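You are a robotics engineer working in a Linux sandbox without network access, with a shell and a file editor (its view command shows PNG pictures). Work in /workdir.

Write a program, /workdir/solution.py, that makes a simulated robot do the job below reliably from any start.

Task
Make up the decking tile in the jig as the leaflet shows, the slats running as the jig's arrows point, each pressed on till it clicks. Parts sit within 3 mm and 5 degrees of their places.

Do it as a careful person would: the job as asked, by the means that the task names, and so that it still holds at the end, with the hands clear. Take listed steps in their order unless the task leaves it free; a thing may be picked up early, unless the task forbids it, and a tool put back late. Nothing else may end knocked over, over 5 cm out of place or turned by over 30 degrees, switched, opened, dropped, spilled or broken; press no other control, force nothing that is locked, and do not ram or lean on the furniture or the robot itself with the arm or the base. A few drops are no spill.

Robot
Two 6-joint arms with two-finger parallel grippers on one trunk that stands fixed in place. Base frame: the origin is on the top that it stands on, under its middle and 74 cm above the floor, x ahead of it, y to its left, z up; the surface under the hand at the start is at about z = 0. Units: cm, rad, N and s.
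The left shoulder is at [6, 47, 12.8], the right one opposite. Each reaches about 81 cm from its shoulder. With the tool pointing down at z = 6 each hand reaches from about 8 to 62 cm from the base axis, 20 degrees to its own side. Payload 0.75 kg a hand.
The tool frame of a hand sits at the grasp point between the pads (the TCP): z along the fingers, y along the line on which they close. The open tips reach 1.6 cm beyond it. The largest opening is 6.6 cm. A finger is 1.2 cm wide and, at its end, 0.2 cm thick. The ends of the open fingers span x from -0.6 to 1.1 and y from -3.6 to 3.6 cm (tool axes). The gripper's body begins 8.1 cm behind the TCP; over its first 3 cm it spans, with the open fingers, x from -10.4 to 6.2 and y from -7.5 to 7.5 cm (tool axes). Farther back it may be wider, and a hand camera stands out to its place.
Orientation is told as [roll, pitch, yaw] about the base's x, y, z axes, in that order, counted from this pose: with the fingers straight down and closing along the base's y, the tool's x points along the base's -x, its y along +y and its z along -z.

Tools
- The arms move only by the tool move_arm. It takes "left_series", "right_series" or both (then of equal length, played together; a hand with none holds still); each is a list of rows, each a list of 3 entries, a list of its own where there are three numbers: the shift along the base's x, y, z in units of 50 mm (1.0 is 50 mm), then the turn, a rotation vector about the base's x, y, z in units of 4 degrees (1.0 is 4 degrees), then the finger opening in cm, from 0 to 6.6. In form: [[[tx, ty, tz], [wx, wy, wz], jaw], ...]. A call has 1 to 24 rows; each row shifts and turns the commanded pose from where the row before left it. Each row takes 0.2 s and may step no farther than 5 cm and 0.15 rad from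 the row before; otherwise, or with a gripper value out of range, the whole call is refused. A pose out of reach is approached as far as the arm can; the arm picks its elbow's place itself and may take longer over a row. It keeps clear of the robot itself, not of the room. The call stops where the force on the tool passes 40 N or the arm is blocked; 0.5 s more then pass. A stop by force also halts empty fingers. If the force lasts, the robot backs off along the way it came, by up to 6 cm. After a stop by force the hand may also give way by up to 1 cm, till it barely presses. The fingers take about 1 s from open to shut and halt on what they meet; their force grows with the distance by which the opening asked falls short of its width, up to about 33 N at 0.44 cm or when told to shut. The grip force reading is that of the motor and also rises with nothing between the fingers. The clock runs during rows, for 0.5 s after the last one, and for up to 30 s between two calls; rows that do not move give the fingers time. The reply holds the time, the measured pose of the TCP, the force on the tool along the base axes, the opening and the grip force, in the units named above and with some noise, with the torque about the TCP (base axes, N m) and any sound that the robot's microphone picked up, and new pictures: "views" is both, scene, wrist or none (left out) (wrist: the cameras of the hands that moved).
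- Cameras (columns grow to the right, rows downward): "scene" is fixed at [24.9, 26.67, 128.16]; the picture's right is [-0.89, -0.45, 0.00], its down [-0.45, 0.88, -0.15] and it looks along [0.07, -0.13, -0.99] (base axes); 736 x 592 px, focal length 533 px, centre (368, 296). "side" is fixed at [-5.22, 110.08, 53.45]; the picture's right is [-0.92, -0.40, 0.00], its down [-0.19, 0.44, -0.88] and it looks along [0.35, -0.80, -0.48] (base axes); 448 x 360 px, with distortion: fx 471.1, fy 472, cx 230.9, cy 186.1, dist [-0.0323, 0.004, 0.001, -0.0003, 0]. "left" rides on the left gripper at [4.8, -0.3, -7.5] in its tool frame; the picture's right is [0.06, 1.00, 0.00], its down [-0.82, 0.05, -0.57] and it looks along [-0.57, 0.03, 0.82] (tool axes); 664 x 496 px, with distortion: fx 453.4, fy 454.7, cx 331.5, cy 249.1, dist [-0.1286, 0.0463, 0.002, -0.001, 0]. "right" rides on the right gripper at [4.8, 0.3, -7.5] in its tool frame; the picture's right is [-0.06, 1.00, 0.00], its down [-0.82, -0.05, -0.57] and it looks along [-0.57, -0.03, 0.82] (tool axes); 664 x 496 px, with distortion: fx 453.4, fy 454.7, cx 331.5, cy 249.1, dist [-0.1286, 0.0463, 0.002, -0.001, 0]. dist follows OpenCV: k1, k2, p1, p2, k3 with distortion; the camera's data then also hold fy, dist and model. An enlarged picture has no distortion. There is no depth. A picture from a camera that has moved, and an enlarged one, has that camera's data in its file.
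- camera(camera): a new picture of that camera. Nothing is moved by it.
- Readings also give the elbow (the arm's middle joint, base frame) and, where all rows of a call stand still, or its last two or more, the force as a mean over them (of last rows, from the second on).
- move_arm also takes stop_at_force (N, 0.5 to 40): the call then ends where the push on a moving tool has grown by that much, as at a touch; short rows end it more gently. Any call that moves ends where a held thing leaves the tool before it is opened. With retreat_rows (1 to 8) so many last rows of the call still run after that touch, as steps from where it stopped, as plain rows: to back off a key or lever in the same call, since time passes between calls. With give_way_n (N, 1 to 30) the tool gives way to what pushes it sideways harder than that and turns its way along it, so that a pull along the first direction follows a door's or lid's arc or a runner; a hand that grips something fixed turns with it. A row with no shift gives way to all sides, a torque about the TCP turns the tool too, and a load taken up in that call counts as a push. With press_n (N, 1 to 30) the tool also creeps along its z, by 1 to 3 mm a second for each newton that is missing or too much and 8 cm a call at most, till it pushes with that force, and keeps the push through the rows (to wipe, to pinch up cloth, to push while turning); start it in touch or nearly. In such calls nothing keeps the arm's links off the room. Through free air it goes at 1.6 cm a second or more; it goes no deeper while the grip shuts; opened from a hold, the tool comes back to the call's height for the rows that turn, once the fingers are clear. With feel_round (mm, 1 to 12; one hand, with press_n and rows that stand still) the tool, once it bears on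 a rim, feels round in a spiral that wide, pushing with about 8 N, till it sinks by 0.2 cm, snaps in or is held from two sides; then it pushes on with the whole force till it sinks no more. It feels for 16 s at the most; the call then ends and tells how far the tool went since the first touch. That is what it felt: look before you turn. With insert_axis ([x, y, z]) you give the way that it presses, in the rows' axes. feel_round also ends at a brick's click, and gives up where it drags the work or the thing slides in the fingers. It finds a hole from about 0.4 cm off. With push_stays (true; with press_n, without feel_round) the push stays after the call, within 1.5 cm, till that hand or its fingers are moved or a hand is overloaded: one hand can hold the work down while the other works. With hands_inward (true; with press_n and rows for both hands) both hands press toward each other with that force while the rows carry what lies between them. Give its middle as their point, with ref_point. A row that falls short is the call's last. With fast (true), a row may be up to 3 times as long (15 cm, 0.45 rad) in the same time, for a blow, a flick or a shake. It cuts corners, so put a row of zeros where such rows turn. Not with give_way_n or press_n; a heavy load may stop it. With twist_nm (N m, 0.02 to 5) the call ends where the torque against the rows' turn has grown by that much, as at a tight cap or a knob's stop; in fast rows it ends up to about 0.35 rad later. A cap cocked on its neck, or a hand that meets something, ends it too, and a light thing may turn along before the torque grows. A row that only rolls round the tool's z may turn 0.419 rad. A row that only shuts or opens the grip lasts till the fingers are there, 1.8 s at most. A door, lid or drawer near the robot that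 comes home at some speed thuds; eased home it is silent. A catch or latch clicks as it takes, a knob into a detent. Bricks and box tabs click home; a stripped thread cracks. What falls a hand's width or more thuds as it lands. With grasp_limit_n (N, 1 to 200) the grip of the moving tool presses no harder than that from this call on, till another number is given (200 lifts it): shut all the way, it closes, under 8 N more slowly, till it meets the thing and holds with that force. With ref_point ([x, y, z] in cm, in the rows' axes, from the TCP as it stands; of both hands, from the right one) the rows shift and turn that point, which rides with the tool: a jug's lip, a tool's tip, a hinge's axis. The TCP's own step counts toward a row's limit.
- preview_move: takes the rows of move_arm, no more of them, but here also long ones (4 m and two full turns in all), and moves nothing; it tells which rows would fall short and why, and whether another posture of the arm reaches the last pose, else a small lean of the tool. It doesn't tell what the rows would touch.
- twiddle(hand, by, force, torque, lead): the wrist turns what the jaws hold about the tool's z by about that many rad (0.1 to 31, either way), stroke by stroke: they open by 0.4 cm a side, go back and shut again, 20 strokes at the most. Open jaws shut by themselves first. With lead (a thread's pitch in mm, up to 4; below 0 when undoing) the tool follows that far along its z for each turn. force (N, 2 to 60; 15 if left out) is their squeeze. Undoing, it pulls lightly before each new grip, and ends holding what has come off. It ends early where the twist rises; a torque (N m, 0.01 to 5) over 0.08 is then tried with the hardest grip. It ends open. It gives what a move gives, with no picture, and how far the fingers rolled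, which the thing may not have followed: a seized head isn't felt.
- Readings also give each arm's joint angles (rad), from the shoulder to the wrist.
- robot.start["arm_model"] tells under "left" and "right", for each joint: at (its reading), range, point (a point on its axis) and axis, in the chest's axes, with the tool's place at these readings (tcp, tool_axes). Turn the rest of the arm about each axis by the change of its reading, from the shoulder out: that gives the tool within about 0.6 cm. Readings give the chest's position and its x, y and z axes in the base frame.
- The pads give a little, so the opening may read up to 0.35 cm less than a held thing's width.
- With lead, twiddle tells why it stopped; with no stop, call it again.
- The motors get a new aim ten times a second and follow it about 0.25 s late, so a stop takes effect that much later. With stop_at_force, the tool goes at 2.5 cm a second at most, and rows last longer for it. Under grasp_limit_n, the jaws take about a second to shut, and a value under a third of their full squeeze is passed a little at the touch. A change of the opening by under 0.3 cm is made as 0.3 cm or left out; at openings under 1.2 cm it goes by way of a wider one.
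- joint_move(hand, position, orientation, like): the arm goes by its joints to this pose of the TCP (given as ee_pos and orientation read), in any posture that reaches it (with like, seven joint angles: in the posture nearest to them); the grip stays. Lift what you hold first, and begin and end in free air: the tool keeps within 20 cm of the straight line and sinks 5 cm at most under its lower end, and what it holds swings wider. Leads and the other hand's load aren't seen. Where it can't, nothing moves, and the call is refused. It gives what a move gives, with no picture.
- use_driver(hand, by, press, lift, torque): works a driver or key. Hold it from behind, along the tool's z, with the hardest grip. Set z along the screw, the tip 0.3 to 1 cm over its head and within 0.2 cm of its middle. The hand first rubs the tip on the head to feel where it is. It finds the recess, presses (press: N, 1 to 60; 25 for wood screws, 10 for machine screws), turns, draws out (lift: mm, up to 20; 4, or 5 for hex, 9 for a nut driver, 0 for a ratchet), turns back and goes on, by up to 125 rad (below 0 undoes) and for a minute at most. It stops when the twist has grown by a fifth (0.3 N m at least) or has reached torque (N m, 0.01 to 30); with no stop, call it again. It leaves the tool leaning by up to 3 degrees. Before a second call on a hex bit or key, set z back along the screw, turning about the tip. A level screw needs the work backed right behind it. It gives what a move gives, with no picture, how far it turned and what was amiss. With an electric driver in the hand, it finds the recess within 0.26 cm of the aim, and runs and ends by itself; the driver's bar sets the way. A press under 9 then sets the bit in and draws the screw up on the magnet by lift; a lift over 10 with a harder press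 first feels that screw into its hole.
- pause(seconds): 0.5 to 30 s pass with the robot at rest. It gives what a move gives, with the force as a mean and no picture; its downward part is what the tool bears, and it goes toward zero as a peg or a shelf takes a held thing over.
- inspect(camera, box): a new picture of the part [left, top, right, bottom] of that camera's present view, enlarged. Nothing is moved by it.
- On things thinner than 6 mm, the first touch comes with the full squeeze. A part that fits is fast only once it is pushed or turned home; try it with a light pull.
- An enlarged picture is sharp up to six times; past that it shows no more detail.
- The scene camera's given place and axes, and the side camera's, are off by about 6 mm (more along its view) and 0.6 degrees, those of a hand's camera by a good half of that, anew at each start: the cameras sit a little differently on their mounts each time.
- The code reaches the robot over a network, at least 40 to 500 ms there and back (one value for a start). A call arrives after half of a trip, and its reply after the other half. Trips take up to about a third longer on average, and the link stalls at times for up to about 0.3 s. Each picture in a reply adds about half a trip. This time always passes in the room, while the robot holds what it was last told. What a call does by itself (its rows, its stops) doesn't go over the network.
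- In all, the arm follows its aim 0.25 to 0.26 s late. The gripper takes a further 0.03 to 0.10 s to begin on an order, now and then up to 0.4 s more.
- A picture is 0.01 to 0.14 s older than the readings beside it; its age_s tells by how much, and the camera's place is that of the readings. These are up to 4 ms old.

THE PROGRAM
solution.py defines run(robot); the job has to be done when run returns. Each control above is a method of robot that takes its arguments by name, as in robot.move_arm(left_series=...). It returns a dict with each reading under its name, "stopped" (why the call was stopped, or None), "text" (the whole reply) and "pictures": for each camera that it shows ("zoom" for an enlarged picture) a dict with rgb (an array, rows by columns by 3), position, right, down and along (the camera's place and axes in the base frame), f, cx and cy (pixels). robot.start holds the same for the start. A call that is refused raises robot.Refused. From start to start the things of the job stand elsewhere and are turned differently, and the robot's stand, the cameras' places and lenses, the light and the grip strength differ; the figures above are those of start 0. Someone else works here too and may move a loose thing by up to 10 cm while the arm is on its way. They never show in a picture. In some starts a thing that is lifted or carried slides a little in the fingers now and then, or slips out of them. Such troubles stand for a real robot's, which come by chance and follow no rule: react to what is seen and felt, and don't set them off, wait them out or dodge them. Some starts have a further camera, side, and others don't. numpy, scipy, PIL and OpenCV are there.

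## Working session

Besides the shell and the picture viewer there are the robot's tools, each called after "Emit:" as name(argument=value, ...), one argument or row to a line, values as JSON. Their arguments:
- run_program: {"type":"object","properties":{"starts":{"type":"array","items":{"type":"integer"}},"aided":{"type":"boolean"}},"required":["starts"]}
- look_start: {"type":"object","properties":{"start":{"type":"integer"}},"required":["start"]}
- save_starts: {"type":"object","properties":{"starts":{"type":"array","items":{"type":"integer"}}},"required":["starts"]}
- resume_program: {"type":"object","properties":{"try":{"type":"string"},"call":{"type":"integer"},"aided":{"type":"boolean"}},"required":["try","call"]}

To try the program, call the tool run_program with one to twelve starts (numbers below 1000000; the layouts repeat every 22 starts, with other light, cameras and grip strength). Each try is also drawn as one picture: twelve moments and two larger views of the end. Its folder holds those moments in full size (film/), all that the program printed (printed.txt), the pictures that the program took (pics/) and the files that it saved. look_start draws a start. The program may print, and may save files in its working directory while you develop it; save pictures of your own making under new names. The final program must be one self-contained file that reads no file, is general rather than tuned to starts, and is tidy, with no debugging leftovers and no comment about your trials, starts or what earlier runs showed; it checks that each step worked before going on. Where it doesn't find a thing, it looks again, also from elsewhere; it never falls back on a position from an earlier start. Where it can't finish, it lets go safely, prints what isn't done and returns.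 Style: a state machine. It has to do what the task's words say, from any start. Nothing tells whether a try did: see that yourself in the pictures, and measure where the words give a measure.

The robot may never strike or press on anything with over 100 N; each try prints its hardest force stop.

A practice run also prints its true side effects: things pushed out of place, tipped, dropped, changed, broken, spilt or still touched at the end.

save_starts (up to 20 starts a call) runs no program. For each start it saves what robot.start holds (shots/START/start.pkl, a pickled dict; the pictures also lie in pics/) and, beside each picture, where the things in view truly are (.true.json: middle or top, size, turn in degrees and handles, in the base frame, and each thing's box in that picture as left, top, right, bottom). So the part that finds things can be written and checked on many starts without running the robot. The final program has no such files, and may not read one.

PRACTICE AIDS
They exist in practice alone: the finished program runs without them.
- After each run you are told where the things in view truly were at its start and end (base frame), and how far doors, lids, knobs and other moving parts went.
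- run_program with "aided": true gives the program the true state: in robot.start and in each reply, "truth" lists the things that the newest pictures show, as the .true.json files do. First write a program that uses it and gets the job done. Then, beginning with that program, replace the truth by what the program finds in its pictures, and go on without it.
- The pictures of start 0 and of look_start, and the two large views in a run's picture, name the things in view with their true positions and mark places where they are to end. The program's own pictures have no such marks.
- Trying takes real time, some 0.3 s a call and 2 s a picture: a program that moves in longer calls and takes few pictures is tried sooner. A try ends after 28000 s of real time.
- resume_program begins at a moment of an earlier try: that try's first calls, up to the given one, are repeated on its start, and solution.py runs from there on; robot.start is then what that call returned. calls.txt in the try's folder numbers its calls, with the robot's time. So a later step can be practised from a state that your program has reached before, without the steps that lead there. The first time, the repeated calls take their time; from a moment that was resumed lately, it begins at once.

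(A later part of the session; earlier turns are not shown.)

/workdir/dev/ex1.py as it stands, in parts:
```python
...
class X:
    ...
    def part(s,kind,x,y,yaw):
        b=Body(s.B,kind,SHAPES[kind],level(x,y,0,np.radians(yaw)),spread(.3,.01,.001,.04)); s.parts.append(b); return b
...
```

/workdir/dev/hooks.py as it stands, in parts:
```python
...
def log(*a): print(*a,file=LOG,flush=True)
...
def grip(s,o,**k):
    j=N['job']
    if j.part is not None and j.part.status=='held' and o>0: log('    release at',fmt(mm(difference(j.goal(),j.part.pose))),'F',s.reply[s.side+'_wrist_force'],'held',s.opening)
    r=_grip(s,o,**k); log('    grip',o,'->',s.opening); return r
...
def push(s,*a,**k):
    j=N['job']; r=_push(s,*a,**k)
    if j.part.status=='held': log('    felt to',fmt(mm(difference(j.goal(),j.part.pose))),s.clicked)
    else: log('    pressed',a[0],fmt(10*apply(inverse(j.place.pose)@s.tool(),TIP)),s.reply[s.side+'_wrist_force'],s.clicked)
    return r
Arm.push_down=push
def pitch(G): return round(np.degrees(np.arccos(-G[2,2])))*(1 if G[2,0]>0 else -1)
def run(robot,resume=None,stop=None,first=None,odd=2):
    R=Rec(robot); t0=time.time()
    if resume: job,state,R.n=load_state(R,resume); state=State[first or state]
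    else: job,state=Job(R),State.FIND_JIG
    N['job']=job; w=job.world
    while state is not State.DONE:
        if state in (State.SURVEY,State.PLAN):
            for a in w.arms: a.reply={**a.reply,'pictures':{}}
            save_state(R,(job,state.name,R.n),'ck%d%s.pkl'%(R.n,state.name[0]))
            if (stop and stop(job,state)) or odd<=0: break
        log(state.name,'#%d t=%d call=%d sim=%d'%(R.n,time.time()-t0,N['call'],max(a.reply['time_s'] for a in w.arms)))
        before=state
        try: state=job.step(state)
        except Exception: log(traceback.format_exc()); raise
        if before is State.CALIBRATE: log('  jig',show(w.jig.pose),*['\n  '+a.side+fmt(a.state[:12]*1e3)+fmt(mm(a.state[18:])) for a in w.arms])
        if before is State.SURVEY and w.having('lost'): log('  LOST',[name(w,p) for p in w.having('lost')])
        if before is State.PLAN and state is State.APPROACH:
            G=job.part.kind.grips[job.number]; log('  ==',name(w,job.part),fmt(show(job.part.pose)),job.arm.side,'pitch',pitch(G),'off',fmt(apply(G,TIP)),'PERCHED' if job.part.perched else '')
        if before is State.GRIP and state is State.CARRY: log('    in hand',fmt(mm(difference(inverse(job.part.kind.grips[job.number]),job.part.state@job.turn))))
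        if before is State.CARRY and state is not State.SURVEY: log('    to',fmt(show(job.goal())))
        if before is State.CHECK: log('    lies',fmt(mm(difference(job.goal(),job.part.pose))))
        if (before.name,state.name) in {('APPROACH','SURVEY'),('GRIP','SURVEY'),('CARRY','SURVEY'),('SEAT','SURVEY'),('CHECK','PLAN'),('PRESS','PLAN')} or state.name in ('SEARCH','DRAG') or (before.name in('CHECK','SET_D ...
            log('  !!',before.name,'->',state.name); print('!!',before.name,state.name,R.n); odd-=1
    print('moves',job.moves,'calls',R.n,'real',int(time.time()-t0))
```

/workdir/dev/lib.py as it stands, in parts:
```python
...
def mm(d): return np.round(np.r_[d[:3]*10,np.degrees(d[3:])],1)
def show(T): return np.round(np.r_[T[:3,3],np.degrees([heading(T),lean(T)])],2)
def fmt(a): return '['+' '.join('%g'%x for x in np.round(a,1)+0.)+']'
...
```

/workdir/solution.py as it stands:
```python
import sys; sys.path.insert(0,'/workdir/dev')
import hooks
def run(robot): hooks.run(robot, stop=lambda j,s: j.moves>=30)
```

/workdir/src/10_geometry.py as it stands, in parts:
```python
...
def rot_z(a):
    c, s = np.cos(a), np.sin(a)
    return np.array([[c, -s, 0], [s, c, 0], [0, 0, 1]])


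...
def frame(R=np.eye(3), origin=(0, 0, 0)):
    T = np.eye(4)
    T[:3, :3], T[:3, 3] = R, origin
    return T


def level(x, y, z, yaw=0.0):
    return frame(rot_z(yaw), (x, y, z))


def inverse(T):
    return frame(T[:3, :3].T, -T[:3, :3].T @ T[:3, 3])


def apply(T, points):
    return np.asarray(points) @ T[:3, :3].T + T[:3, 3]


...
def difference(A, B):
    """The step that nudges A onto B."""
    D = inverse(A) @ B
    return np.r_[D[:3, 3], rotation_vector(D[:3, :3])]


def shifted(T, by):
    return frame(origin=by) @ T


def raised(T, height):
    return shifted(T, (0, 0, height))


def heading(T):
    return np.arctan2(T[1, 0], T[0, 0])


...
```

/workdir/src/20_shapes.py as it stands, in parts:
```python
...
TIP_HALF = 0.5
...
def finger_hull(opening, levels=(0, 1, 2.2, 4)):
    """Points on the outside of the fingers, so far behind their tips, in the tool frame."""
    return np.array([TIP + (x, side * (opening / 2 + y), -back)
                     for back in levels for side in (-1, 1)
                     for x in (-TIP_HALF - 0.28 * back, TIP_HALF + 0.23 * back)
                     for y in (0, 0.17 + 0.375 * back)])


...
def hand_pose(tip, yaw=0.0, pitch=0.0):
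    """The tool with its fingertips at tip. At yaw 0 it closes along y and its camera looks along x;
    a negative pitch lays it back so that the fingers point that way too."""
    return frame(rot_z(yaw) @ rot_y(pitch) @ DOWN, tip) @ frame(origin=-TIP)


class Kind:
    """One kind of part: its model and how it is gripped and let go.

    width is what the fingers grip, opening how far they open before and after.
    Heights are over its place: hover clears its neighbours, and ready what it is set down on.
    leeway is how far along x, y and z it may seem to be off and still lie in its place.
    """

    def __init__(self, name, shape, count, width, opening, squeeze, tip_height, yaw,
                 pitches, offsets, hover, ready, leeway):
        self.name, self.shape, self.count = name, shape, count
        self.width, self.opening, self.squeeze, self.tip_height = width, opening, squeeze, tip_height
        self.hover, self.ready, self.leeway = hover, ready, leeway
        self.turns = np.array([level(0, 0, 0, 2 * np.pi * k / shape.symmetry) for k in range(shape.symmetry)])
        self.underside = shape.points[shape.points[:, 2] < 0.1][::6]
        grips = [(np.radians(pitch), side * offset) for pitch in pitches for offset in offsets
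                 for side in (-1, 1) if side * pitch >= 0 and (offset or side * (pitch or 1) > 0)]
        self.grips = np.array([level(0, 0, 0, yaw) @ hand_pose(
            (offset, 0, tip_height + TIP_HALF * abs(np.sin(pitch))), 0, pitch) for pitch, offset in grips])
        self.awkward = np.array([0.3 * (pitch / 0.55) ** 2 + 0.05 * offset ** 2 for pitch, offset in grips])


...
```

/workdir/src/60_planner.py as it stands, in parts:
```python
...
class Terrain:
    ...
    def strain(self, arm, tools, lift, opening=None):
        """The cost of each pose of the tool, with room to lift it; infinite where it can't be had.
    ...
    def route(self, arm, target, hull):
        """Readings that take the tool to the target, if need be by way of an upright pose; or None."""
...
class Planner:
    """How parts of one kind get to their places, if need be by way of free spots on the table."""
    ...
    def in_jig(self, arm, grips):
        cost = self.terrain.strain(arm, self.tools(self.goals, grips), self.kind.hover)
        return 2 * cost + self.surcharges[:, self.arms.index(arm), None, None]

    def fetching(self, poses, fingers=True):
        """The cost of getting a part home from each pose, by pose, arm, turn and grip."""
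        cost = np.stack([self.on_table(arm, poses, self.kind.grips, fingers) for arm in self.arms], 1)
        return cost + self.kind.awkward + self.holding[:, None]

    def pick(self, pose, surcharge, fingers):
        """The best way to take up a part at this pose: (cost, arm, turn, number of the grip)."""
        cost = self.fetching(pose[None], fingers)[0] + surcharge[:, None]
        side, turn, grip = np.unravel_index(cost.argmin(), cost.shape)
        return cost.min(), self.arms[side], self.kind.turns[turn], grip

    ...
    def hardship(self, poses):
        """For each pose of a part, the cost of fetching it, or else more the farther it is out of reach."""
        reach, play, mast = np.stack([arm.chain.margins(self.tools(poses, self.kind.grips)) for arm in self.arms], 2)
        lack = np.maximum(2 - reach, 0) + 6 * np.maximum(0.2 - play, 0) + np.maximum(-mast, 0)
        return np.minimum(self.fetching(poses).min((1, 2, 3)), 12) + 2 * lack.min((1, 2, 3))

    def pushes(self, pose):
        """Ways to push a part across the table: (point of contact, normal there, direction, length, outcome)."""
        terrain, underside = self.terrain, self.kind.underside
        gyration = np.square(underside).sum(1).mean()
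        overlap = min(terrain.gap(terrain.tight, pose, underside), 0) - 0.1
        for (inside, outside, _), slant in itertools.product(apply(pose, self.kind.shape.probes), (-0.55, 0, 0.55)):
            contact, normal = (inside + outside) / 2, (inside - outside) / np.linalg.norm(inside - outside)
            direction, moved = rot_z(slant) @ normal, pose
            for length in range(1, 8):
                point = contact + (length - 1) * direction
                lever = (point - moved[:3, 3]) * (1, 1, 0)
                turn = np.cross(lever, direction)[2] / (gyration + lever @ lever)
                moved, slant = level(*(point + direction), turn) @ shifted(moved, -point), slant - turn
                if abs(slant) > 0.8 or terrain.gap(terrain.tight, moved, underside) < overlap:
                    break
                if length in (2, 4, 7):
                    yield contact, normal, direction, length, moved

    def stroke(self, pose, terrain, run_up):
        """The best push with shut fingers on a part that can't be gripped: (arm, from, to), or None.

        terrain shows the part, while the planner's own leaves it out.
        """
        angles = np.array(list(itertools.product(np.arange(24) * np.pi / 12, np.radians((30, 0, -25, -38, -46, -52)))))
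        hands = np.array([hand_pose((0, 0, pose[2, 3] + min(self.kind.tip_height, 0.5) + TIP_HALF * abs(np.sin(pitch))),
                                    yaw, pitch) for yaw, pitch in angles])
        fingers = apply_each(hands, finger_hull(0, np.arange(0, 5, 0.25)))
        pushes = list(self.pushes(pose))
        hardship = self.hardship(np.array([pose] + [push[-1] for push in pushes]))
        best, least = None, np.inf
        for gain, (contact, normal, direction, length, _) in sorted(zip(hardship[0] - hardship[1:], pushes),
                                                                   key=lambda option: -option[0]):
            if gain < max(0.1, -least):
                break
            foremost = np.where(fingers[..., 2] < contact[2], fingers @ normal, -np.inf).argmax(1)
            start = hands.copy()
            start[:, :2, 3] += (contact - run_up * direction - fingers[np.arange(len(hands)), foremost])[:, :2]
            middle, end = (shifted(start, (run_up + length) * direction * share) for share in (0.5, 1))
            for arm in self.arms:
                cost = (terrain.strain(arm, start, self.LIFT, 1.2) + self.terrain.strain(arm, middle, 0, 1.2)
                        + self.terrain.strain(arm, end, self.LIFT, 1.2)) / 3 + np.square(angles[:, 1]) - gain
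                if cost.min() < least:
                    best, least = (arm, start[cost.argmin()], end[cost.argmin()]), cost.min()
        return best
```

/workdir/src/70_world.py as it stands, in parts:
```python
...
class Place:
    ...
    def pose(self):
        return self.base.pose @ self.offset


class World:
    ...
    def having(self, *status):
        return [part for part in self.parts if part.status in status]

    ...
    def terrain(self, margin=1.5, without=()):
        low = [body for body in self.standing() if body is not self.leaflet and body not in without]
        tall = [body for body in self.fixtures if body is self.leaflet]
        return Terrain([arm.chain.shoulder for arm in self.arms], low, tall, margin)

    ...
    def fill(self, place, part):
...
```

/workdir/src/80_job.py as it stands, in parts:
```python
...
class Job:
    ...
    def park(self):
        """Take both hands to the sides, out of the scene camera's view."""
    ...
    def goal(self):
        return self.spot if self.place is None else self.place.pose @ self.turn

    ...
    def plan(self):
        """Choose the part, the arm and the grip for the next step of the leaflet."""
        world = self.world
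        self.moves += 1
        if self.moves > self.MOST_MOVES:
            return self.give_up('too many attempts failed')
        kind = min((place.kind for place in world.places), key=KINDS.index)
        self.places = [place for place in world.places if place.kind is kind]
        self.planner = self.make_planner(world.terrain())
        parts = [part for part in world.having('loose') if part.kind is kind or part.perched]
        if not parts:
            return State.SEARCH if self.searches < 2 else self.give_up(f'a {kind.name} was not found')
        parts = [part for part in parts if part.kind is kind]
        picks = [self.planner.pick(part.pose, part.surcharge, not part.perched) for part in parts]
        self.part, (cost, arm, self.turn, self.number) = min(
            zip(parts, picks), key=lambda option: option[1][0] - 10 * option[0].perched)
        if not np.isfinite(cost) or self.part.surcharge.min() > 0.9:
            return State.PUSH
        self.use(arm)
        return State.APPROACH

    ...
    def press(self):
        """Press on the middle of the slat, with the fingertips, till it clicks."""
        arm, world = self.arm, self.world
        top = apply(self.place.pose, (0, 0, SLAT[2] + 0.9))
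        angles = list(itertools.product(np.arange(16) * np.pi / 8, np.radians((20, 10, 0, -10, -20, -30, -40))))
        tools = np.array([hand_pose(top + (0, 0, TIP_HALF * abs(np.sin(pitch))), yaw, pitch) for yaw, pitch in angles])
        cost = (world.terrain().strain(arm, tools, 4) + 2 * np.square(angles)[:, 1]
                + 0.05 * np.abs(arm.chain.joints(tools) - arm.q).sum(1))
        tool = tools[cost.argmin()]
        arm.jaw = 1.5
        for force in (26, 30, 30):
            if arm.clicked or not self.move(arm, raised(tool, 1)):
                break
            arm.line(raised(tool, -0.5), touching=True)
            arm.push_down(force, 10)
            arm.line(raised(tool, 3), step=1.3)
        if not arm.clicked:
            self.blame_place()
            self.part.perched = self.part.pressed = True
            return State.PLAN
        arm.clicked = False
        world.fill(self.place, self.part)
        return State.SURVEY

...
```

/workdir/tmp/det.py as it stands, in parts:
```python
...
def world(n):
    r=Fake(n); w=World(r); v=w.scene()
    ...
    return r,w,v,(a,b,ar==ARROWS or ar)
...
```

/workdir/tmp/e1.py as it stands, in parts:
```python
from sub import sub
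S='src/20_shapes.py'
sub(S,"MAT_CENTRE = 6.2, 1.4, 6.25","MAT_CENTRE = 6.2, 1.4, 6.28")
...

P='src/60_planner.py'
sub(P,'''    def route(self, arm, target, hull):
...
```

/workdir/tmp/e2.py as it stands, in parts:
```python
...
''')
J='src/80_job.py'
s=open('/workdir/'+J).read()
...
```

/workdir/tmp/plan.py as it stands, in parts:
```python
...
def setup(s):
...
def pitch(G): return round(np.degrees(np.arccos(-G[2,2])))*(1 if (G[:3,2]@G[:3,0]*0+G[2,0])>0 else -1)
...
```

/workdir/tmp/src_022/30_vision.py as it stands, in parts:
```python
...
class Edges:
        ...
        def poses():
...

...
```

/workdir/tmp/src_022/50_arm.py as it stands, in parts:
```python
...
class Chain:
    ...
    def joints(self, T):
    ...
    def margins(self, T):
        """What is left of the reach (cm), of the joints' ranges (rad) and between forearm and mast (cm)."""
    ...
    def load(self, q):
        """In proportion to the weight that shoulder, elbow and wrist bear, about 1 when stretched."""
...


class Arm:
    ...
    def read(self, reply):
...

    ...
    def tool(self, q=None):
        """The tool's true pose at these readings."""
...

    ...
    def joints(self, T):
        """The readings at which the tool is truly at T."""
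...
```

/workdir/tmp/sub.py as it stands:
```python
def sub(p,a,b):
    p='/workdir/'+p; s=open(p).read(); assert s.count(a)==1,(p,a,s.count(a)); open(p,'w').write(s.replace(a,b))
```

```bash
cd /workdir/tmp && cat > e3.py <<'EOF'
from sub import sub
J='src/80_job.py'
sub(J,'''if part.kind is kind or part.perched]''','''if part.kind is kind]''')
sub(J,'''        parts = [part for part in parts if part.kind is kind]
''','')
EOF
python e3.py && cat > strokes.py <<'EOF'
from plan import *
_p=Planner.pushes
def pushes(s,pose): s.last=list(_p(s,pose)); return s.last
Planner.pushes=pushes
for s in list(map(int,sys.argv[1:])) or range(20):
    w=setup(s); n=0
    for a in w.arms: a.q=a.joints(park(a))
    while w.places and n<60:
        n+=1; kind=min((p.kind for p in w.places),key=KINDS.index); places=[p for p in w.places if p.kind is kind]
        mk=lambda te:Planner(te,w.arms,kind,[p.pose for p in places],np.zeros((len(places),2)))
        te=w.terrain(); pl=mk(te)
        opts=[(*pl.pick(p.pose,p.surcharge,True),p) for p in w.having('loose') if p.kind is kind]
        fin=[o for o in opts if np.isfinite(o[0])]
        if fin:
            if len(fin)==len(opts): fin=fin
            else: fin=fin[:]
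            for o in sorted(fin,key=lambda o:o[0]):
                p=o[-1]; pc=[q for q in w.places if q.kind is kind][0]
                if getattr(p,'pushed',0) or o[0]>4: print('   L%d grip'%s,kind.name,fmt(show(p.pose)),'%.1f'%o[0],o[1].side,pitch(kind.grips[o[3]]))
                p.put(pc.pose,FIXED); w.fill(pc,p)
            continue
        p=opts[0][-1]; t=time.time(); pl=mk(w.terrain(without=[p])); st=pl.stroke(p.pose,te,1.0); p.pushed=getattr(p,'pushed',0)+1
        if st is None or p.pushed>8:
            print('L%d FAIL'%s,kind.name,fmt(show(p.pose))); p.put(places[0].pose,FIXED); w.fill(places[0],p); continue
        a,A,B=st; v=(B-A)[:3,3]; L=np.linalg.norm(v); pts=apply(shifted(A,v/L),finger_hull(0,np.arange(0,5,.25)))
        c=min([q for q in pl.last if q[2]@v/L>.999 and abs(q[3]+1-L)<.01],key=lambda q:np.linalg.norm(pts-q[0],axis=1).min())
        bad='' if te.route(a,raised(A,2.6),np.r_[BODY_HULL,finger_hull(0)]) else 'NOROUTE'
        print('L%d'%s,kind.name,fmt(show(p.pose)),'->',fmt(show(c[-1])),a.side,'pitch',pitch(A),'yaw',round(np.degrees(heading(A@frame(DOWN)))),'at',fmt(apply(inverse(p.pose),c[0])[:2]),'dir',fmt(v[:2]),'reach %.1f'%a.chain.margins(A)[0],'%.1fs'%(time.time()-t),bad,flush=True)
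        p.put(c[-1],FIXED)
EOF
(python strokes.py 0 1 2 3 4 5 6 7 8 9 > s1.txt 2>&1 & python strokes.py 10 11 12 13 14 15 16 17 18 19 > s2.txt 2>&1; wait); cat s1.txt s2.txt
```

```text
L0 dark slat [71.7 -31.7 0 126.3 0] -> [68 -35.1 0 166 0] right pitch -38 yaw 15 at [2.6 -1.8] dir [-6.4 -4.7] reach 2.5 2.1s 
   L0 grip dark slat [68 -35.1 0 166 0] 1.6 right 20
L1 dark slat [4.6 -25.6 0 53 0] -> [8.3 -29 0 13.3 0] right pitch 30 yaw -15 at [2.6 1.8] dir [6.4 -4.8] reach 35.3 1.9s 
   L1 grip dark slat [8.3 -29 0 13.3 0] 1.3 right 10
L1 dark slat [72 -33.1 0 91.2 0] -> [68.4 -33.1 0 47.1 0] right pitch -38 yaw 15 at [-4.3 -1.8] dir [-8 -0.2] reach 1.9 2.0s 
   L1 grip dark slat [68.4 -33.1 0 47.1 0] 1.8 right -38
L3 dark slat [8 -14.4 0 88.9 0] -> [14.7 -14 0 107 0] right pitch 30 yaw -15 at [-0.9 1.8] dir [8 -0.2] reach 30.1 2.0s 
   L3 grip dark slat [14.7 -14 0 107 0] 1.3 right -10
L3 dark slat [9.2 -30.6 0 82.5 0] -> [12.8 -29.1 0 80.3 0] right pitch -25 yaw 180 at [-0.9 1.8] dir [4.6 2] reach 41.2 2.1s 
   L3 grip dark slat [12.8 -29.1 0 80.3 0] 1.2 right -10
L4 pale slat [73.4 -21.6 0 121 0] -> [75 -20.2 0 146 0] right pitch -52 yaw 30 at [-4.3 1.8] dir [4.3 2.6] reach 6.7 1.1s 
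L4 pale slat [75 -20.2 0 146 0] -> [74.6 -18.6 0 153.9 0] right pitch -52 yaw 15 at [-4.3 1.8] dir [0.1 3] reach 2.8 1.2s 
L4 FAIL pale slat [74.6 -18.6 0 153.9 0]
L4 dark slat [4 -16.9 0 99.6 0] -> [8.8 -15.5 0 139.3 0] right pitch -38 yaw 165 at [-2.6 1.8] dir [7.9 1.3] reach 35.8 2.0s 
   L4 grip dark slat [8.8 -15.5 0 139.3 0] 1.4 right 20
   L5 grip pale slat [55.5 1.4 0 89 0] 4.3 right -44
L5 dark slat [75 -14.9 0 110.4 0] -> [75.6 -13.3 0 118.4 0] right pitch -52 yaw 30 at [-4.3 1.8] dir [1.8 2.4] reach 4.2 1.9s 
L5 FAIL dark slat [75.6 -13.3 0 118.4 0]
L6 dark slat [65.7 -24.6 0 120.7 0] -> [60.2 -28.5 0 138.8 0] right pitch -38 yaw 30 at [0.9 -1.8] dir [-6.9 -4.1] reach 5.2 1.8s 
   L6 grip dark slat [60.2 -28.5 0 138.8 0] 1.4 right 10
L8 pale slat [63.6 -18.9 0 119.6 0] -> [59 -20.9 0 79.9 0] right pitch -38 yaw 30 at [-2.6 -1.8] dir [-7 -4] reach 4.2 0.8s 
   L8 grip pale slat [59 -20.9 0 79.9 0] 1.8 right -20
L16 dark slat [12.7 -13.1 0 86.1 0] -> [13.3 -19.9 0 96.5 0] right pitch -25 yaw 150 at [6 1.1] dir [-0.5 -8] reach 19.9 2.2s 
   L16 grip dark slat [13.3 -19.9 0 96.5 0] 0.1 right 10
L18 dark slat [70.7 -41.8 0 102.2 0] -> [64.1 -42.7 0 84.1 0] right pitch -38 yaw 15 at [-0.9 -1.8] dir [-7.8 -1.7] reach 3.7 1.9s 
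   L18 grip dark slat [64.1 -42.7 0 84.1 0] 0.8 right 10
L18 dark slat [2.9 -27.3 0 67.7 0] -> [6.2 -28.6 0 23.6 0] right pitch -38 yaw 165 at [4.3 1.8] dir [7.4 -3] reach 36.4 2.0s 
   L18 grip dark slat [6.2 -28.6 0 23.6 0] 0.5 right 20
L19 FAIL mat [-0.5 25.8 0 53.4 0]
L19 FAIL dark slat [-2.2 -23.7 0 104.6 0]
L19 FAIL dark slat [16.3 -10.7 0 106.3 0]
L19 FAIL dark slat [3.3 -11.8 0 -1.7 0]
```

```bash
cd /workdir/tmp && python - <<'EOF'
import pickle,cv2,numpy as np
ims=[]
for s in (19,4,5):
    d=pickle.load(open(f'/workdir/surv/{s}.pkl','rb')); im=d['pictures']['scene']['rgb']
    ims.append((255*(im/255.)**.7).astype('u1'))
cv2.imwrite('a.png',np.hstack(ims)[...,::-1])
EOF
```

```text
(no output)
```

View /workdir/tmp/a.png

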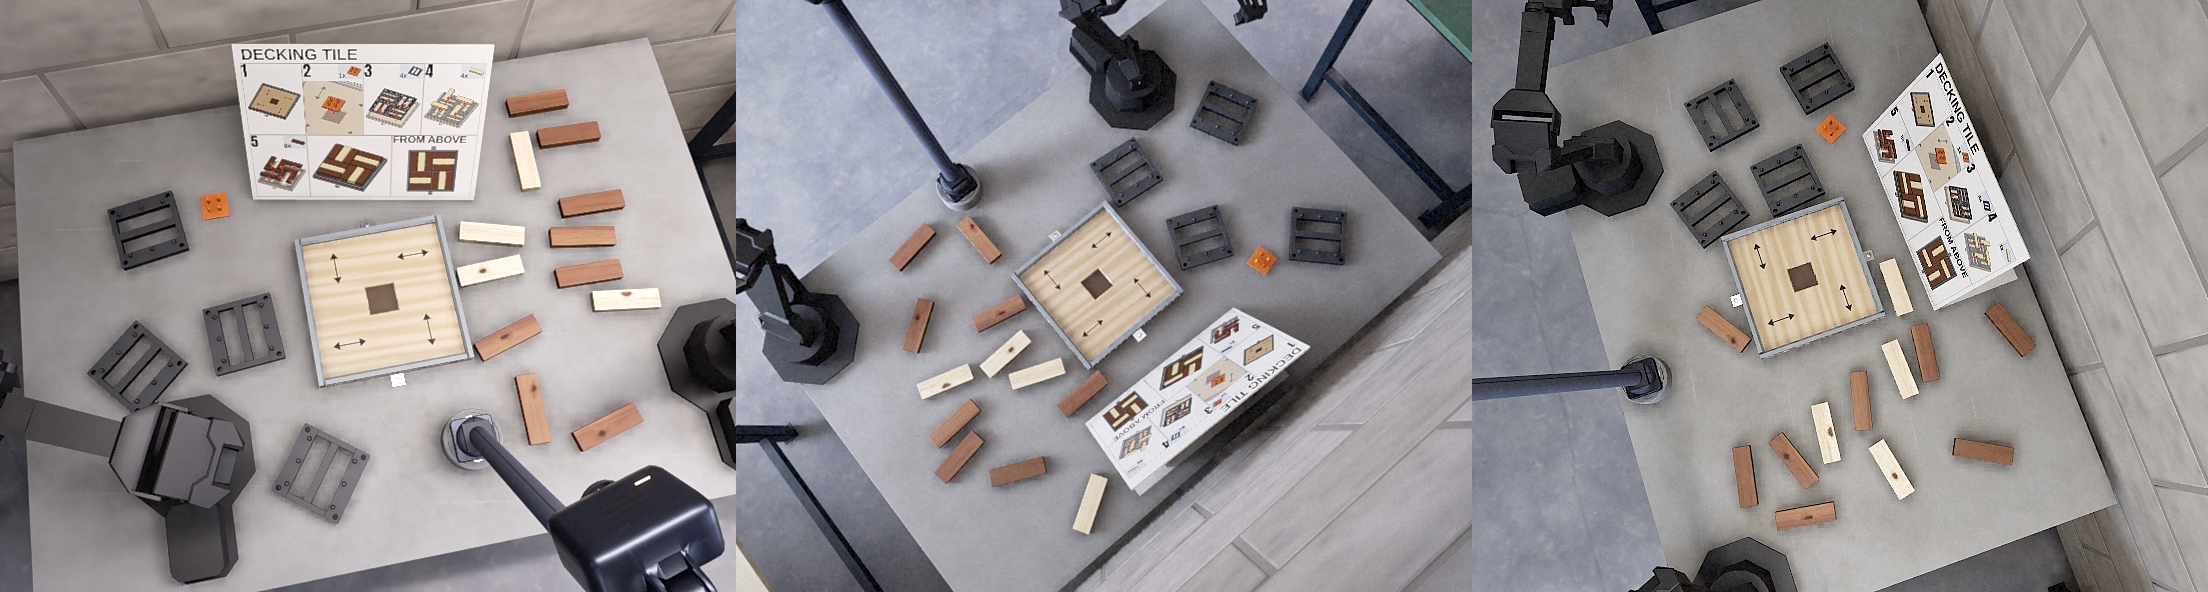

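```bash
cd /workdir/tmp && cat > d3.py <<'EOF'
from plan import *
w=setup(19)
print(show(w.jig.pose),show(w.leaflet.pose))
for p in w.parts: print(p.kind.name,fmt(show(p.pose)))
for a in w.arms: print(a.chain.low,a.chain.high)
for kind in (JOINER,MAT):
  places=[p for p in w.places if p.kind is kind]
  pl=Planner(w.terrain(),w.arms,kind,[p.pose for p in places],np.zeros((len(places),2)))
  for a in w.arms: print(kind.name,a.side,pl.in_jig(a,kind.grips).min((1,2)))
p=min([p for p in w.parts if p.kind is MAT],key=lambda p:p.pose[0,3])
pl=Planner(w.terrain(without=[p]),w.arms,kind,[p.pose for p in places],np.zeros((len(places),2)))
P=list(pl.pushes(p.pose)); H=pl.hardship(np.array([p.pose]+[q[-1] for q in P])); print(len(P),H[0],np.sort(H)[:20])
for i in np.argsort(H[1:])[:8]: print(H[i+1],fmt(P[i][0]),P[i][2],P[i][3],fmt(show(P[i][4])))
for pc in [q for q in w.places if q.kind is MAT]:
    m=[q for q in w.parts if q.kind is MAT and q.status=='loose'][0]; m.put(pc.pose,FIXED); w.fill(pc,m)
for kind in (PALE,DARK):
  places=[p for p in w.places if p.kind is kind]
  pl=Planner(w.terrain(),w.arms,kind,[p.pose for p in places],np.zeros((len(places),2)))
  print([fmt(show(p.pose)[[0,1,3]]) for p in places])
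  for a in w.arms: print(kind.name,a.side,pl.in_jig(a,kind.grips).min((1,2)))
EOF
python d3.py
```

```text
[27.54 10.02  1.4   0.02  0.  ] [0.97 0.38 0.   0.16 0.  ]
joiner [51.6 37.7 0 -0.1 0]
mat [25.8 35.5 0 94.4 0]
mat [49 50.4 0 8.4 0]
mat [23.1 54.8 0 40.6 0]
mat [-0.5 25.8 0 53.4 0]
pale slat [36 -12.6 0 73.9 0]
pale slat [29 -10.6 0 91.4 0]
pale slat [49.5 -22.3 0 177.5 0]
pale slat [19.1 -33.3 0 82.1 0]
dark slat [-2.2 -23.7 0 104.6 0]
dark slat [16.3 -10.7 0 106.3 0]
dark slat [25.2 -28.2 0 88.5 0]
dark slat [32.4 -29 0 80.6 0]
dark slat [38.6 -32.6 0 89 0]
dark slat [53.4 -32.1 0 88.3 0]
dark slat [61.4 -27.9 0 90.2 0]
dark slat [3.3 -11.8 0 -1.7 0]
[-1.33 -1.82  0.03 -3.05  0.12 -3.05] [1.12 1.22 3.11 3.05 2.2  3.05]
[-1.12 -1.82  0.03 -3.05  0.12 -3.05] [1.33 1.22 3.11 3.05 2.2  3.05]
joiner left [0.]
joiner right [0.]
mat left [ 0. inf  0.  0.]
mat right [0.01  inf 0.    inf]
130 15.875411945456575 [12.   12.   12.   12.   12.   12.   12.   12.   12.   12.   12.   12.   12.   12.04 12.18 12.47 12.69 12.74 12.92 13.08]
12.0 [-1.2 18.6 1.4] [0.6 0.8 0. ] 7 [1.1 31.2 0 74.4 0]
12.0 [2.5 28.1 1.4] [0.09 1.   0.  ] 7 [1.1 31.9 0 72.6 0]
12.0 [2.5 28.1 1.4] [0.09 1.   0.  ] 4 [0.4 29.2 0 65.4 0]
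12.0 [4.2 26.9 1.4] [0.09 1.   0.  ] 2 [-0.1 27.1 0 62.4 0]
12.0 [0.8 29.3 1.4] [0.09 1.   0.  ] 7 [0.6 32.7 0 60 0]
12.0 [-3.2 20.1 1.4] [0.6 0.8 0. ] 7 [2.8 31.8 0 62 0]
12.0 [-1.2 18.6 1.4] [0.6 0.8 0. ] 4 [0.5 29 0 64.3 0]
12.0 [0.8 29.3 1.4] [0.09 1.   0.  ] 4 [0.1 29.7 0 57.6 0]
['[33.8 16.3 0]', '[21.3 3.7 0]', '[33.8 3.7 90]', '[21.3 16.3 90]']
pale slat left [ 0.  0.  0. inf]
pale slat right [ inf 0.35 0.    inf]
['[33.8 12.2 0]', '[33.8 20.4 0]', '[21.3 -0.4 0]', '[21.3 7.8 0]', '[37.9 3.7 90]', '[29.7 3.7 90]', '[25.4 16.3 90]', '[17.2 16.3 90]']
dark slat left [ 0.  0.  0.  0.  0.  0. inf inf]
dark slat right [inf inf  0. inf  0.  0. inf inf]
```

```bash
cd /workdir/tmp && (python det.py 0 1 2 3 4 5 6 7 8 9 > s1.txt 2>&1 & python det.py 10 11 12 13 14 15 16 17 18 19 > s2.txt 2>&1; wait); cat s1.txt s2.txt
```

```text
0 (True, True, True) [37.09 10.95  1.39  1.13  0.03] [60.25 14.96  0.   -2.73  0.01] 17 17 0 err 1.69  15.9s 1.4s
1 (True, True, True) [37.29 10.25  1.4   0.36  0.02] [57.4   2.29  0.   12.01  0.04] 17 17 0 err 0.74  12.7s 1.0s
2 (True, True, True) [37.17 -0.59  1.4   0.29  0.  ] [59.28 -0.25  0.   -2.27  0.01] 17 17 0 err 1.16  10.2s 5.8s
3 (True, True, True) [36.46 10.75  1.4  -0.13  0.02] [60.84 15.39  0.   -1.45  0.01] 17 17 0 err 1.51  14.7s 0.6s
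4 (True, True, True) [39.05  9.82  1.4   0.29  0.02] [62.    9.39  0.   -1.61  0.08] 17 17 0 err 1.92  7.9s 0.7s
5 (True, True, True) [38.35 10.64  1.39  0.62  0.04] [61.63 16.27  0.    2.79  0.05] 17 17 0 err 1.88  7.5s 0.5s
6 (True, True, True) [35.59  8.97  1.39 -0.09  0.01] [58.88  8.5  -0.   -1.6   0.05] 17 17 0 err 2.41  9.7s 1.6s
7 (True, True, True) [38.16  9.28  1.4  -0.09  0.04] [60.91  2.99  0.   -2.15  0.1 ] 17 17 0 err 1.43  15.2s 13.7s
8 (True, True, True) [38.3   9.98  1.4  -0.15  0.02] [61.77 12.95  0.    0.02  0.01] 17 17 0 err 1.03  26.3s 1.6s
9 (True, True, True) [37.63  9.43  1.4   0.86  0.03] [60.64  8.52  0.    2.31  0.1 ] 17 17 0 err 1.31  4.7s 0.3s
10 (True, True, True) [38.28  8.85  1.4  -0.07  0.02] [61.16  3.53 -0.   -1.12  0.05] 17 17 0 err 1.81  17.3s 0.7s
11 (True, True, True) [39.09 -0.11  1.4   0.16  0.01] [62.97 -5.59  0.    2.11  0.04] 17 17 0 err 1.88  12.3s 1.1s
12 (True, True, True) [37.38 10.45  1.4   0.82  0.04] [59.9  10.68  0.   -0.19  0.02] 17 17 0 err 1.05  9.3s 0.8s
13 (True, True, True) [36.55  8.1   1.4  -0.28  0.05] [59.63  4.25  0.    3.61  0.02] 17 17 0 err 2.70  17.3s 1.5s
14 (True, True, True) [34.99 -9.9   1.4   0.13  0.05] [ 58.32 -10.65   0.     1.08   0.05] 17 17 0 err 3.06  8.6s 0.8s
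15 (True, True, True) [37.81 10.38  1.4  -0.17  0.07] [61.43  8.32  0.    2.97  0.06] 17 17 0 err 1.07  7.1s 0.8s
16 (True, True, True) [37.17  0.77  1.4   0.2   0.01] [61.4   4.47  0.    0.21  0.03] 17 17 0 err 1.23  6.6s 1.1s
17 (True, True, True) [36.48  2.01  1.4   0.33  0.04] [58.75  8.    0.   -3.41  0.03] 17 17 0 err 2.64  9.4s 7.4s
18 (True, True, True) [36.92 -5.9   1.4   0.04  0.02] [59.96 -6.54  0.    0.42  0.02] 17 17 0 err 1.50  25.5s 8.4s
19 (True, True, True) [26.49  9.53  1.39 -0.14  0.08] [ 46.59   9.01  -0.   -10.76   0.04] 17 17 0 err 1.41  13.5s 1.0s
```

```bash
cd /workdir/tmp && cat > e4.py <<'EOF'
from sub import sub
P='src/60_planner.py'
sub(P,'''        angles = np.array(list(itertools.product(np.arange(24) * np.pi / 12, np.radians((30, 0, -25, -38, -46, -52)))))
        hands = np.array([hand_pose((0, 0, pose[2, 3] + min(self.kind.tip_height, 0.5) + TIP_HALF * abs(np.sin(pitch))),
                                    yaw, pitch) for yaw, pitch in angles])
''','''        top = self.kind.shape.probes[0, 0, 2]
        ways = list(itertools.product(np.arange(24) * np.pi / 12, np.radians((30, 0, -25, -38, -46, -52)), (0.25, 0.55)))
        hands = np.array([hand_pose((0, 0, pose[2, 3] + share * top), yaw, pitch) for yaw, pitch, share in ways])
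        awkward = np.array([pitch ** 2 + share for _, pitch, share in ways])
''')
sub(P,"+ np.square(angles[:, 1]) - gain","+ awkward - gain")
sub(P,"hand_pose((0, 0, pose[2, 3] + share * top), yaw, pitch)","hand_over((0, 0, pose[2, 3] + share * top), yaw, pitch)")
S='src/20_shapes.py'
sub(S,'''class Kind:''','''def hand_over(point, yaw, pitch):
    """The same, with the lowest edge of the fingertips at the height of the point."""
    return raised(hand_pose(point, yaw, pitch), TIP_HALF * abs(np.sin(pitch)))


class Kind:''')
sub(S,'''        self.grips = np.array([level(0, 0, 0, yaw) @ hand_pose(
            (offset, 0, tip_height + TIP_HALF * abs(np.sin(pitch))), 0, pitch) for pitch, offset in grips])''','''        self.grips = np.array([level(0, 0, 0, yaw) @ hand_over((offset, 0, tip_height), 0, pitch)
                               for pitch, offset in grips])''')
sub('src/80_job.py',"hand_pose(top + (0, 0, TIP_HALF * abs(np.sin(pitch))), yaw, pitch)","hand_over(top, yaw, pitch)")
EOF
python e4.py; export OMP_NUM_THREADS=1 OPENBLAS_NUM_THREADS=1; (python strokes.py 4 5 > s1.txt 2>&1 & python strokes.py 19 0 > s2.txt 2>&1; wait); cat s1.txt s2.txt
```

```text
L4 pale slat [73.4 -21.6 0 121 0] -> [75 -20.2 0 146 0] right pitch -52 yaw 30 at [-4.3 1.8] dir [4.3 2.6] reach 6.7 1.1s 
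L4 pale slat [75 -20.2 0 146 0] -> [76.1 -21.2 0 154.5 0] right pitch -46 yaw 30 at [6 1.1] dir [1.2 -2.7] reach 6.1 1.1s 
L4 pale slat [76.1 -21.2 0 154.5 0] -> [78.8 -23.2 0 167.9 0] right pitch -46 yaw 45 at [6 -0.4] dir [2.7 -4.2] reach 4.0 1.1s 
L4 pale slat [78.8 -23.2 0 167.9 0] -> [80.2 -23.7 0 176.4 0] right pitch -38 yaw 15 at [6 1.1] dir [2.2 -2.1] reach 3.1 1.2s 
L4 FAIL pale slat [80.2 -23.7 0 176.4 0]
L4 dark slat [4 -16.9 0 99.6 0] -> [8.8 -15.5 0 139.3 0] right pitch -46 yaw 165 at [-2.6 1.8] dir [7.9 1.3] reach 36.3 1.8s 
   L4 grip dark slat [8.8 -15.5 0 139.3 0] 1.4 right 20
   L5 grip pale slat [55.5 1.4 0 89 0] 4.3 right -44
L5 dark slat [75 -14.9 0 110.4 0] -> [75.6 -13.3 0 118.3 0] right pitch -52 yaw 30 at [-4.3 1.8] dir [1.9 2.4] reach 4.2 2.3s 
L5 FAIL dark slat [75.6 -13.3 0 118.3 0]
L19 mat [-0.5 25.8 0 53.4 0] -> [6.4 24.8 0 57.6 0] left pitch -38 yaw 165 at [2.2 -5.2] dir [8 -0.7] reach 33.7 0.5s 
   L19 grip mat [6.4 24.8 0 57.6 0] 1.1 left 20
L19 dark slat [-2.2 -23.7 0 104.6 0] -> [1.2 -22.8 0 148.7 0] right pitch -52 yaw 180 at [-4.3 1.8] dir [7.7 2] reach 42.1 1.6s 
   L19 grip dark slat [1.2 -22.8 0 148.7 0] 2.6 right -30
L0 dark slat [71.7 -31.7 0 126.3 0] -> [68 -35.1 0 166 0] right pitch -38 yaw 15 at [2.6 -1.8] dir [-6.4 -4.7] reach 2.3 1.9s 
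   L0 grip dark slat [68 -35.1 0 166 0] 1.6 right 20
```

```bash
cd /workdir/tmp && cat > e5.py <<'EOF'
from sub import sub
P='src/60_planner.py'
sub(P,'''        return np.minimum(self.fetching(poses).min((1, 2, 3)), 12) + 2 * lack.min((1, 2, 3))
''','''        distance = np.min([np.linalg.norm(poses[:, :3, 3] - arm.chain.shoulder, axis=1) for arm in self.arms], 0)
        return np.minimum(self.fetching(poses).min((1, 2, 3)), 12) + lack.min((1, 2, 3)) + 2 * np.maximum(distance - 64, 0)
''')
sub(P,"(30, 0, -25, -38, -46, -52)","(30, 0, -25, -38, -46, -52, -56)")
sub(P,"(-0.55, 0, 0.55)","(-0.65, -0.3, 0, 0.3, 0.65)")
sub(P,"abs(slant) > 0.8","abs(slant) > 0.95")
sub(P,"terrain.strain(arm, start, self.LIFT, 1.2)","terrain.strain(arm, start, 1.6, 1.2)")
sub(P,"self.terrain.strain(arm, end, self.LIFT, 1.2)","self.terrain.strain(arm, end, 1.6, 1.2)")
EOF
python e5.py; sed -i 's/pl.stroke(p.pose,te,1.0)/pl.stroke(p.pose,te,.7)/; s/abs(q\[3\]+1-L)/abs(q[3]+.7-L)/; s/shifted(A,v\/L)/shifted(A,.7*v\/L)/' strokes.py;  export OMP_NUM_THREADS=1 OPENBLAS_NUM_THREADS=1; (python strokes.py 4 > s1.txt 2>&1 & python strokes.py 5 > s2.txt 2>&1; wait); cat s1.txt s2.txt
```

```text
L4 pale slat [73.4 -21.6 0 121 0] -> [76.7 -26.2 0 146.9 0] right pitch -52 yaw 60 at [6 1.1] dir [1.8 -7.5] reach 2.4 1.4s 
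L4 pale slat [76.7 -26.2 0 146.9 0] -> [74.7 -28 0 170.8 0] right pitch -56 yaw 30 at [2.6 -1.8] dir [-3.6 -3] reach 1.8 1.0s 
   L4 grip pale slat [74.7 -28 0 170.8 0] 3.1 right -38
L4 dark slat [4 -16.9 0 99.6 0] -> [8.8 -15.5 0 139.3 0] right pitch -38 yaw 165 at [-2.6 1.8] dir [7.6 1.3] reach 35.8 2.2s 
   L4 grip dark slat [8.8 -15.5 0 139.3 0] 1.4 right 20
   L5 grip pale slat [55.5 1.4 0 89 0] 4.3 right -44
L5 FAIL dark slat [75 -14.9 0 110.4 0]
```

```bash
cd /workdir/tmp && cat > e6.py <<'EOF'
from sub import sub
H='dev/hooks.py'
sub(H,'''log('    release at',fmt(mm(difference(j.goal(),j.part.pose))),'F',s.reply[s.side+'_wrist_force'],'held',s.opening)''',
'''log('    release at',inhand(j),'F',s.reply[s.side+'_wrist_force'],'held',s.opening,*(['mat',fmt(mm(difference(j.place.base.place.pose,j.place.base.pose))[[0,1,5]])] if j.place and j.place.base is not j.world.jig else []))''')
sub(H,'''def pitch(G)''','''def inhand(j):
    if j.place is None and j.spot is None: return ''
    D=j.goal(); f=rot_z(heading(j.arm.tool()@frame(DOWN))); d=difference(D,j.part.pose); R=f.T@D[:3,:3]
    return fmt(mm(np.r_[R@d[:3],R@d[3:]]))
_under=World.place_under
def under(s,part):
    r=_under(s,part)
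    if N['state'] is State.CHECK: log('    lies',inhand(N['job']),'OK' if r else 'NOT')
    return r
World.place_under=under
_stroke=Planner.stroke
def stroke(s,pose,*a):
    r=_stroke(s,pose,*a)
    log('  >> push',fmt(show(pose)),*([r[0].side,'pitch',pitch(r[1]),'yaw',round(np.degrees(heading(r[1]@frame(DOWN)))),'from',fmt(apply(r[1],TIP)),'to',fmt(apply(r[2],TIP))] if r else ['NONE']))
    return r
Planner.stroke=stroke
def pitch(G)''')
sub(H,"        before=state\n","        before=N['state']=state\n")
sub(H,"""        if before is State.CHECK: log('    lies',fmt(mm(difference(job.goal(),job.part.pose))))
""","")
sub(H,"state is not State.SURVEY: log('    to'","state.name in ('SEAT','SET_DOWN'): log('    to'")
sub(H,"('PRESS','PLAN')} or state.name in ('SEARCH','DRAG') or (before.name in('CHECK','SET_DOWN') and job.part.status=='lost')","('PRESS','PLAN'),('GRIP','PLAN')} or state.name in ('SEARCH','PUT_BACK') or (before.name in('CHECK','SET_DOWN') and job.part.status=='lost')")
sub(H,"log('    felt to',fmt(mm(difference(j.goal(),j.part.pose))),s.clicked)","log('    felt to',inhand(j),s.clicked)")
EOF
python e6.py; cd ..; cat > dev/build.py <<'EOF'
import glob
open('/workdir/solution.py','w').write('\n'.join(open(f).read().rstrip('\n')+'\n' for f in sorted(glob.glob('/workdir/src/*.py'))))
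EOF
cat > dev/dev.sh <<'EOF'
#!/bin/bash
# usage: dev.sh "kwargs for hooks.run"
printf "import sys; sys.path.insert(0,'/workdir/dev')\nimport hooks\ndef run(robot): hooks.run(robot, $1)\n" > /workdir/solution.py
EOF
cat > dev/brief.sh <<'EOF'
#!/bin/bash
grep -E "==|>>|release|lies|pressed|felt|!!|to \[|LOST|Trace|Error|stop|reach" /workdir/runs/$1*/log.txt | cut -c1-170
EOF
chmod +x dev/*.sh; dev/dev.sh "stop=lambda j,s: j.moves>=34, odd=5"; cat solution.py; cd tmp; python -c "
import sys; sys.path.insert(0,'/workdir/dev'); import hooks"; rm -f log.txt
```

```text
import sys; sys.path.insert(0,'/workdir/dev')
import hooks
def run(robot): hooks.run(robot, stop=lambda j,s: j.moves>=34, odd=5)
```

Emit:
run_program(
  starts=[0,3],
)

```text
start 0: the program ran to its end; ended at 1136 s after 411 calls; force stops 0; side effects: none; picture: runs/023_start0/film.png
truly, at the start (base frame, cm): corner joiner middle [36.5, 43.6, 0.9], turned -63.0 degrees; tile mat middle [34.1, 58.9, 1.1], turned 76.0 degrees; tile mat middle [16.4, 27.3, 1.1], turned -120.0 degrees; tile mat middle [41.3, 31.1, 1.1], turned 5.0 degrees; tile mat middle [60.2, 47.6, 1.1], turned 56.0 degrees; dark slat middle [25.5, -12.3, 0.9], turned -87.0 degrees; pale slat middle [5.0, -24.4, 0.9], turned -135.0 degrees; dark slat middle [41.1, -32.9, 0.9], turned 91.0 degrees; dark slat middle [68.3, -15.6, 0.9], turned 32.0 degrees; pale slat middle [51.8, -11.8, 0.9], turned -96.0 degrees; dark slat middle [24.0, -26.9, 0.9], turned -71.0 degrees; dark slat middle [33.1, -13.1, 0.9], turned 78.0 degrees; pale slat middle [44.4, -12.2, 0.9], turned -103.0 degrees; dark slat middle [10.1, -5.7, 0.9], turned 66.0 degrees; dark slat middle [71.7, -31.8, 0.9], turned -54.0 degrees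; pale slat middle [17.8, 9.5, 0.9], turned 88.0 degrees
truly, at the end (base frame, cm): corner joiner middle [37.6, 9.9, 1.8], turned -90.0 degrees; tile mat middle [31.4, 16.1, 2.5], turned 90.0 degrees; tile mat middle [31.4, 3.7, 2.5], turned -180.0 degrees; tile mat middle [43.9, 16.3, 2.5], turned 0.0 degrees; tile mat middle [43.8, 3.7, 2.5], turned 90.0 degrees; dark slat middle [27.3, 16.0, 3.8], turned -90.0 degrees; pale slat middle [43.9, 16.3, 3.8], turned 180.0 degrees; dark slat middle [35.5, 16.1, 3.8], turned 90.0 degrees; dark slat middle [68.3, -15.6, 0.9], turned 32.0 degrees; pale slat middle [43.8, 3.7, 3.8], turned -90.0 degrees; dark slat middle [31.4, -0.4, 3.8], turned 0.0 degrees; dark slat middle [39.7, 3.6, 3.8], turned 90.0 degrees; pale slat middle [31.4, 3.7, 3.8], turned -180.0 degrees; dark slat middle [10.1, -5.7, 0.9], turned 66.0 degrees; dark slat middle [71.7, -31.8, 0.9], turned -54.0 degrees; pale slat middle [31.4, 16.1, 3.8], turned 90.0 degrees
!! CHECK PLAN 250
!! CARRY SURVEY 336
!! APPROACH SURVEY 342
!! CHECK PLAN 396
!! CHECK PLAN 411
moves 21 calls 411 real 1008

start 3: the program ran to its end; ended at 1337 s after 548 calls; force stops 0; side effects: none; picture: runs/023_start3/film.png
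truly, at the start (base frame, cm): corner joiner middle [51.3, 35.8, 0.9], turned -40.0 degrees; tile mat middle [23.2, 50.5, 1.1], turned -167.0 degrees; tile mat middle [15.4, 27.4, 1.1], turned 91.0 degrees; tile mat middle [30.3, 32.7, 1.1], turned -89.0 degrees; tile mat middle [50.0, 57.4, 1.1], turned -81.0 degrees; dark slat middle [18.5, 5.8, 0.9], turned 104.0 degrees; pale slat middle [22.6, -21.4, 0.9], turned -85.0 degrees; dark slat middle [8.1, -14.3, 0.9], turned 89.0 degrees; dark slat middle [67.1, -18.6, 0.9], turned 44.0 degrees; pale slat middle [31.8, -29.9, 0.9], turned -101.0 degrees; dark slat middle [9.2, -30.5, 0.9], turned 83.0 degrees; dark slat middle [29.8, -14.3, 0.9], turned -95.0 degrees; pale slat middle [44.1, -15.1, 0.9], turned -89.0 degrees; dark slat middle [70.1, -31.4, 0.9], turned -38.0 degrees; dark slat middle [46.3, -36.7, 0.9], turned 114.0 degrees; pale slat middle [38.4, -15.2, 0.9], turned -88.0 degrees
truly, at the end (base frame, cm): corner joiner middle [37.5, 10.0, 1.8], turned 0.0 degrees; tile mat middle [43.9, 16.3, 2.5], turned 180.0 degrees; tile mat middle [31.4, 16.3, 2.5], turned 90.0 degrees; tile mat middle [43.6, 3.7, 2.5], turned -90.0 degrees; tile mat middle [31.2, 3.6, 2.5], turned 0.0 degrees; dark slat middle [27.3, 16.3, 3.8], turned 90.0 degrees; pale slat middle [43.9, 16.3, 3.8], turned -180.0 degrees; dark slat middle [43.9, 20.4, 3.8], turned -180.0 degrees; dark slat middle [47.7, 3.6, 3.8], turned 90.0 degrees; pale slat middle [31.2, 3.6, 3.8], turned 0.0 degrees; dark slat middle [31.2, 7.7, 3.8], turned 0.0 degrees; dark slat middle [31.2, -0.5, 3.8], turned 180.0 degrees; pale slat middle [43.6, 3.7, 3.8], turned -90.0 degrees; dark slat middle [43.9, 12.2, 3.8], turned -180.0 degrees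; dark slat middle [39.5, 3.7, 3.8], turned -90.0 degrees; pale slat middle [31.4, 16.3, 3.8], turned -90.0 degrees
!! CARRY SURVEY 190
!! CARRY SURVEY 216
!! CHECK PLAN 431
The tile is made up, and every slat has clicked.
moves 28 calls 548 real 1211
```

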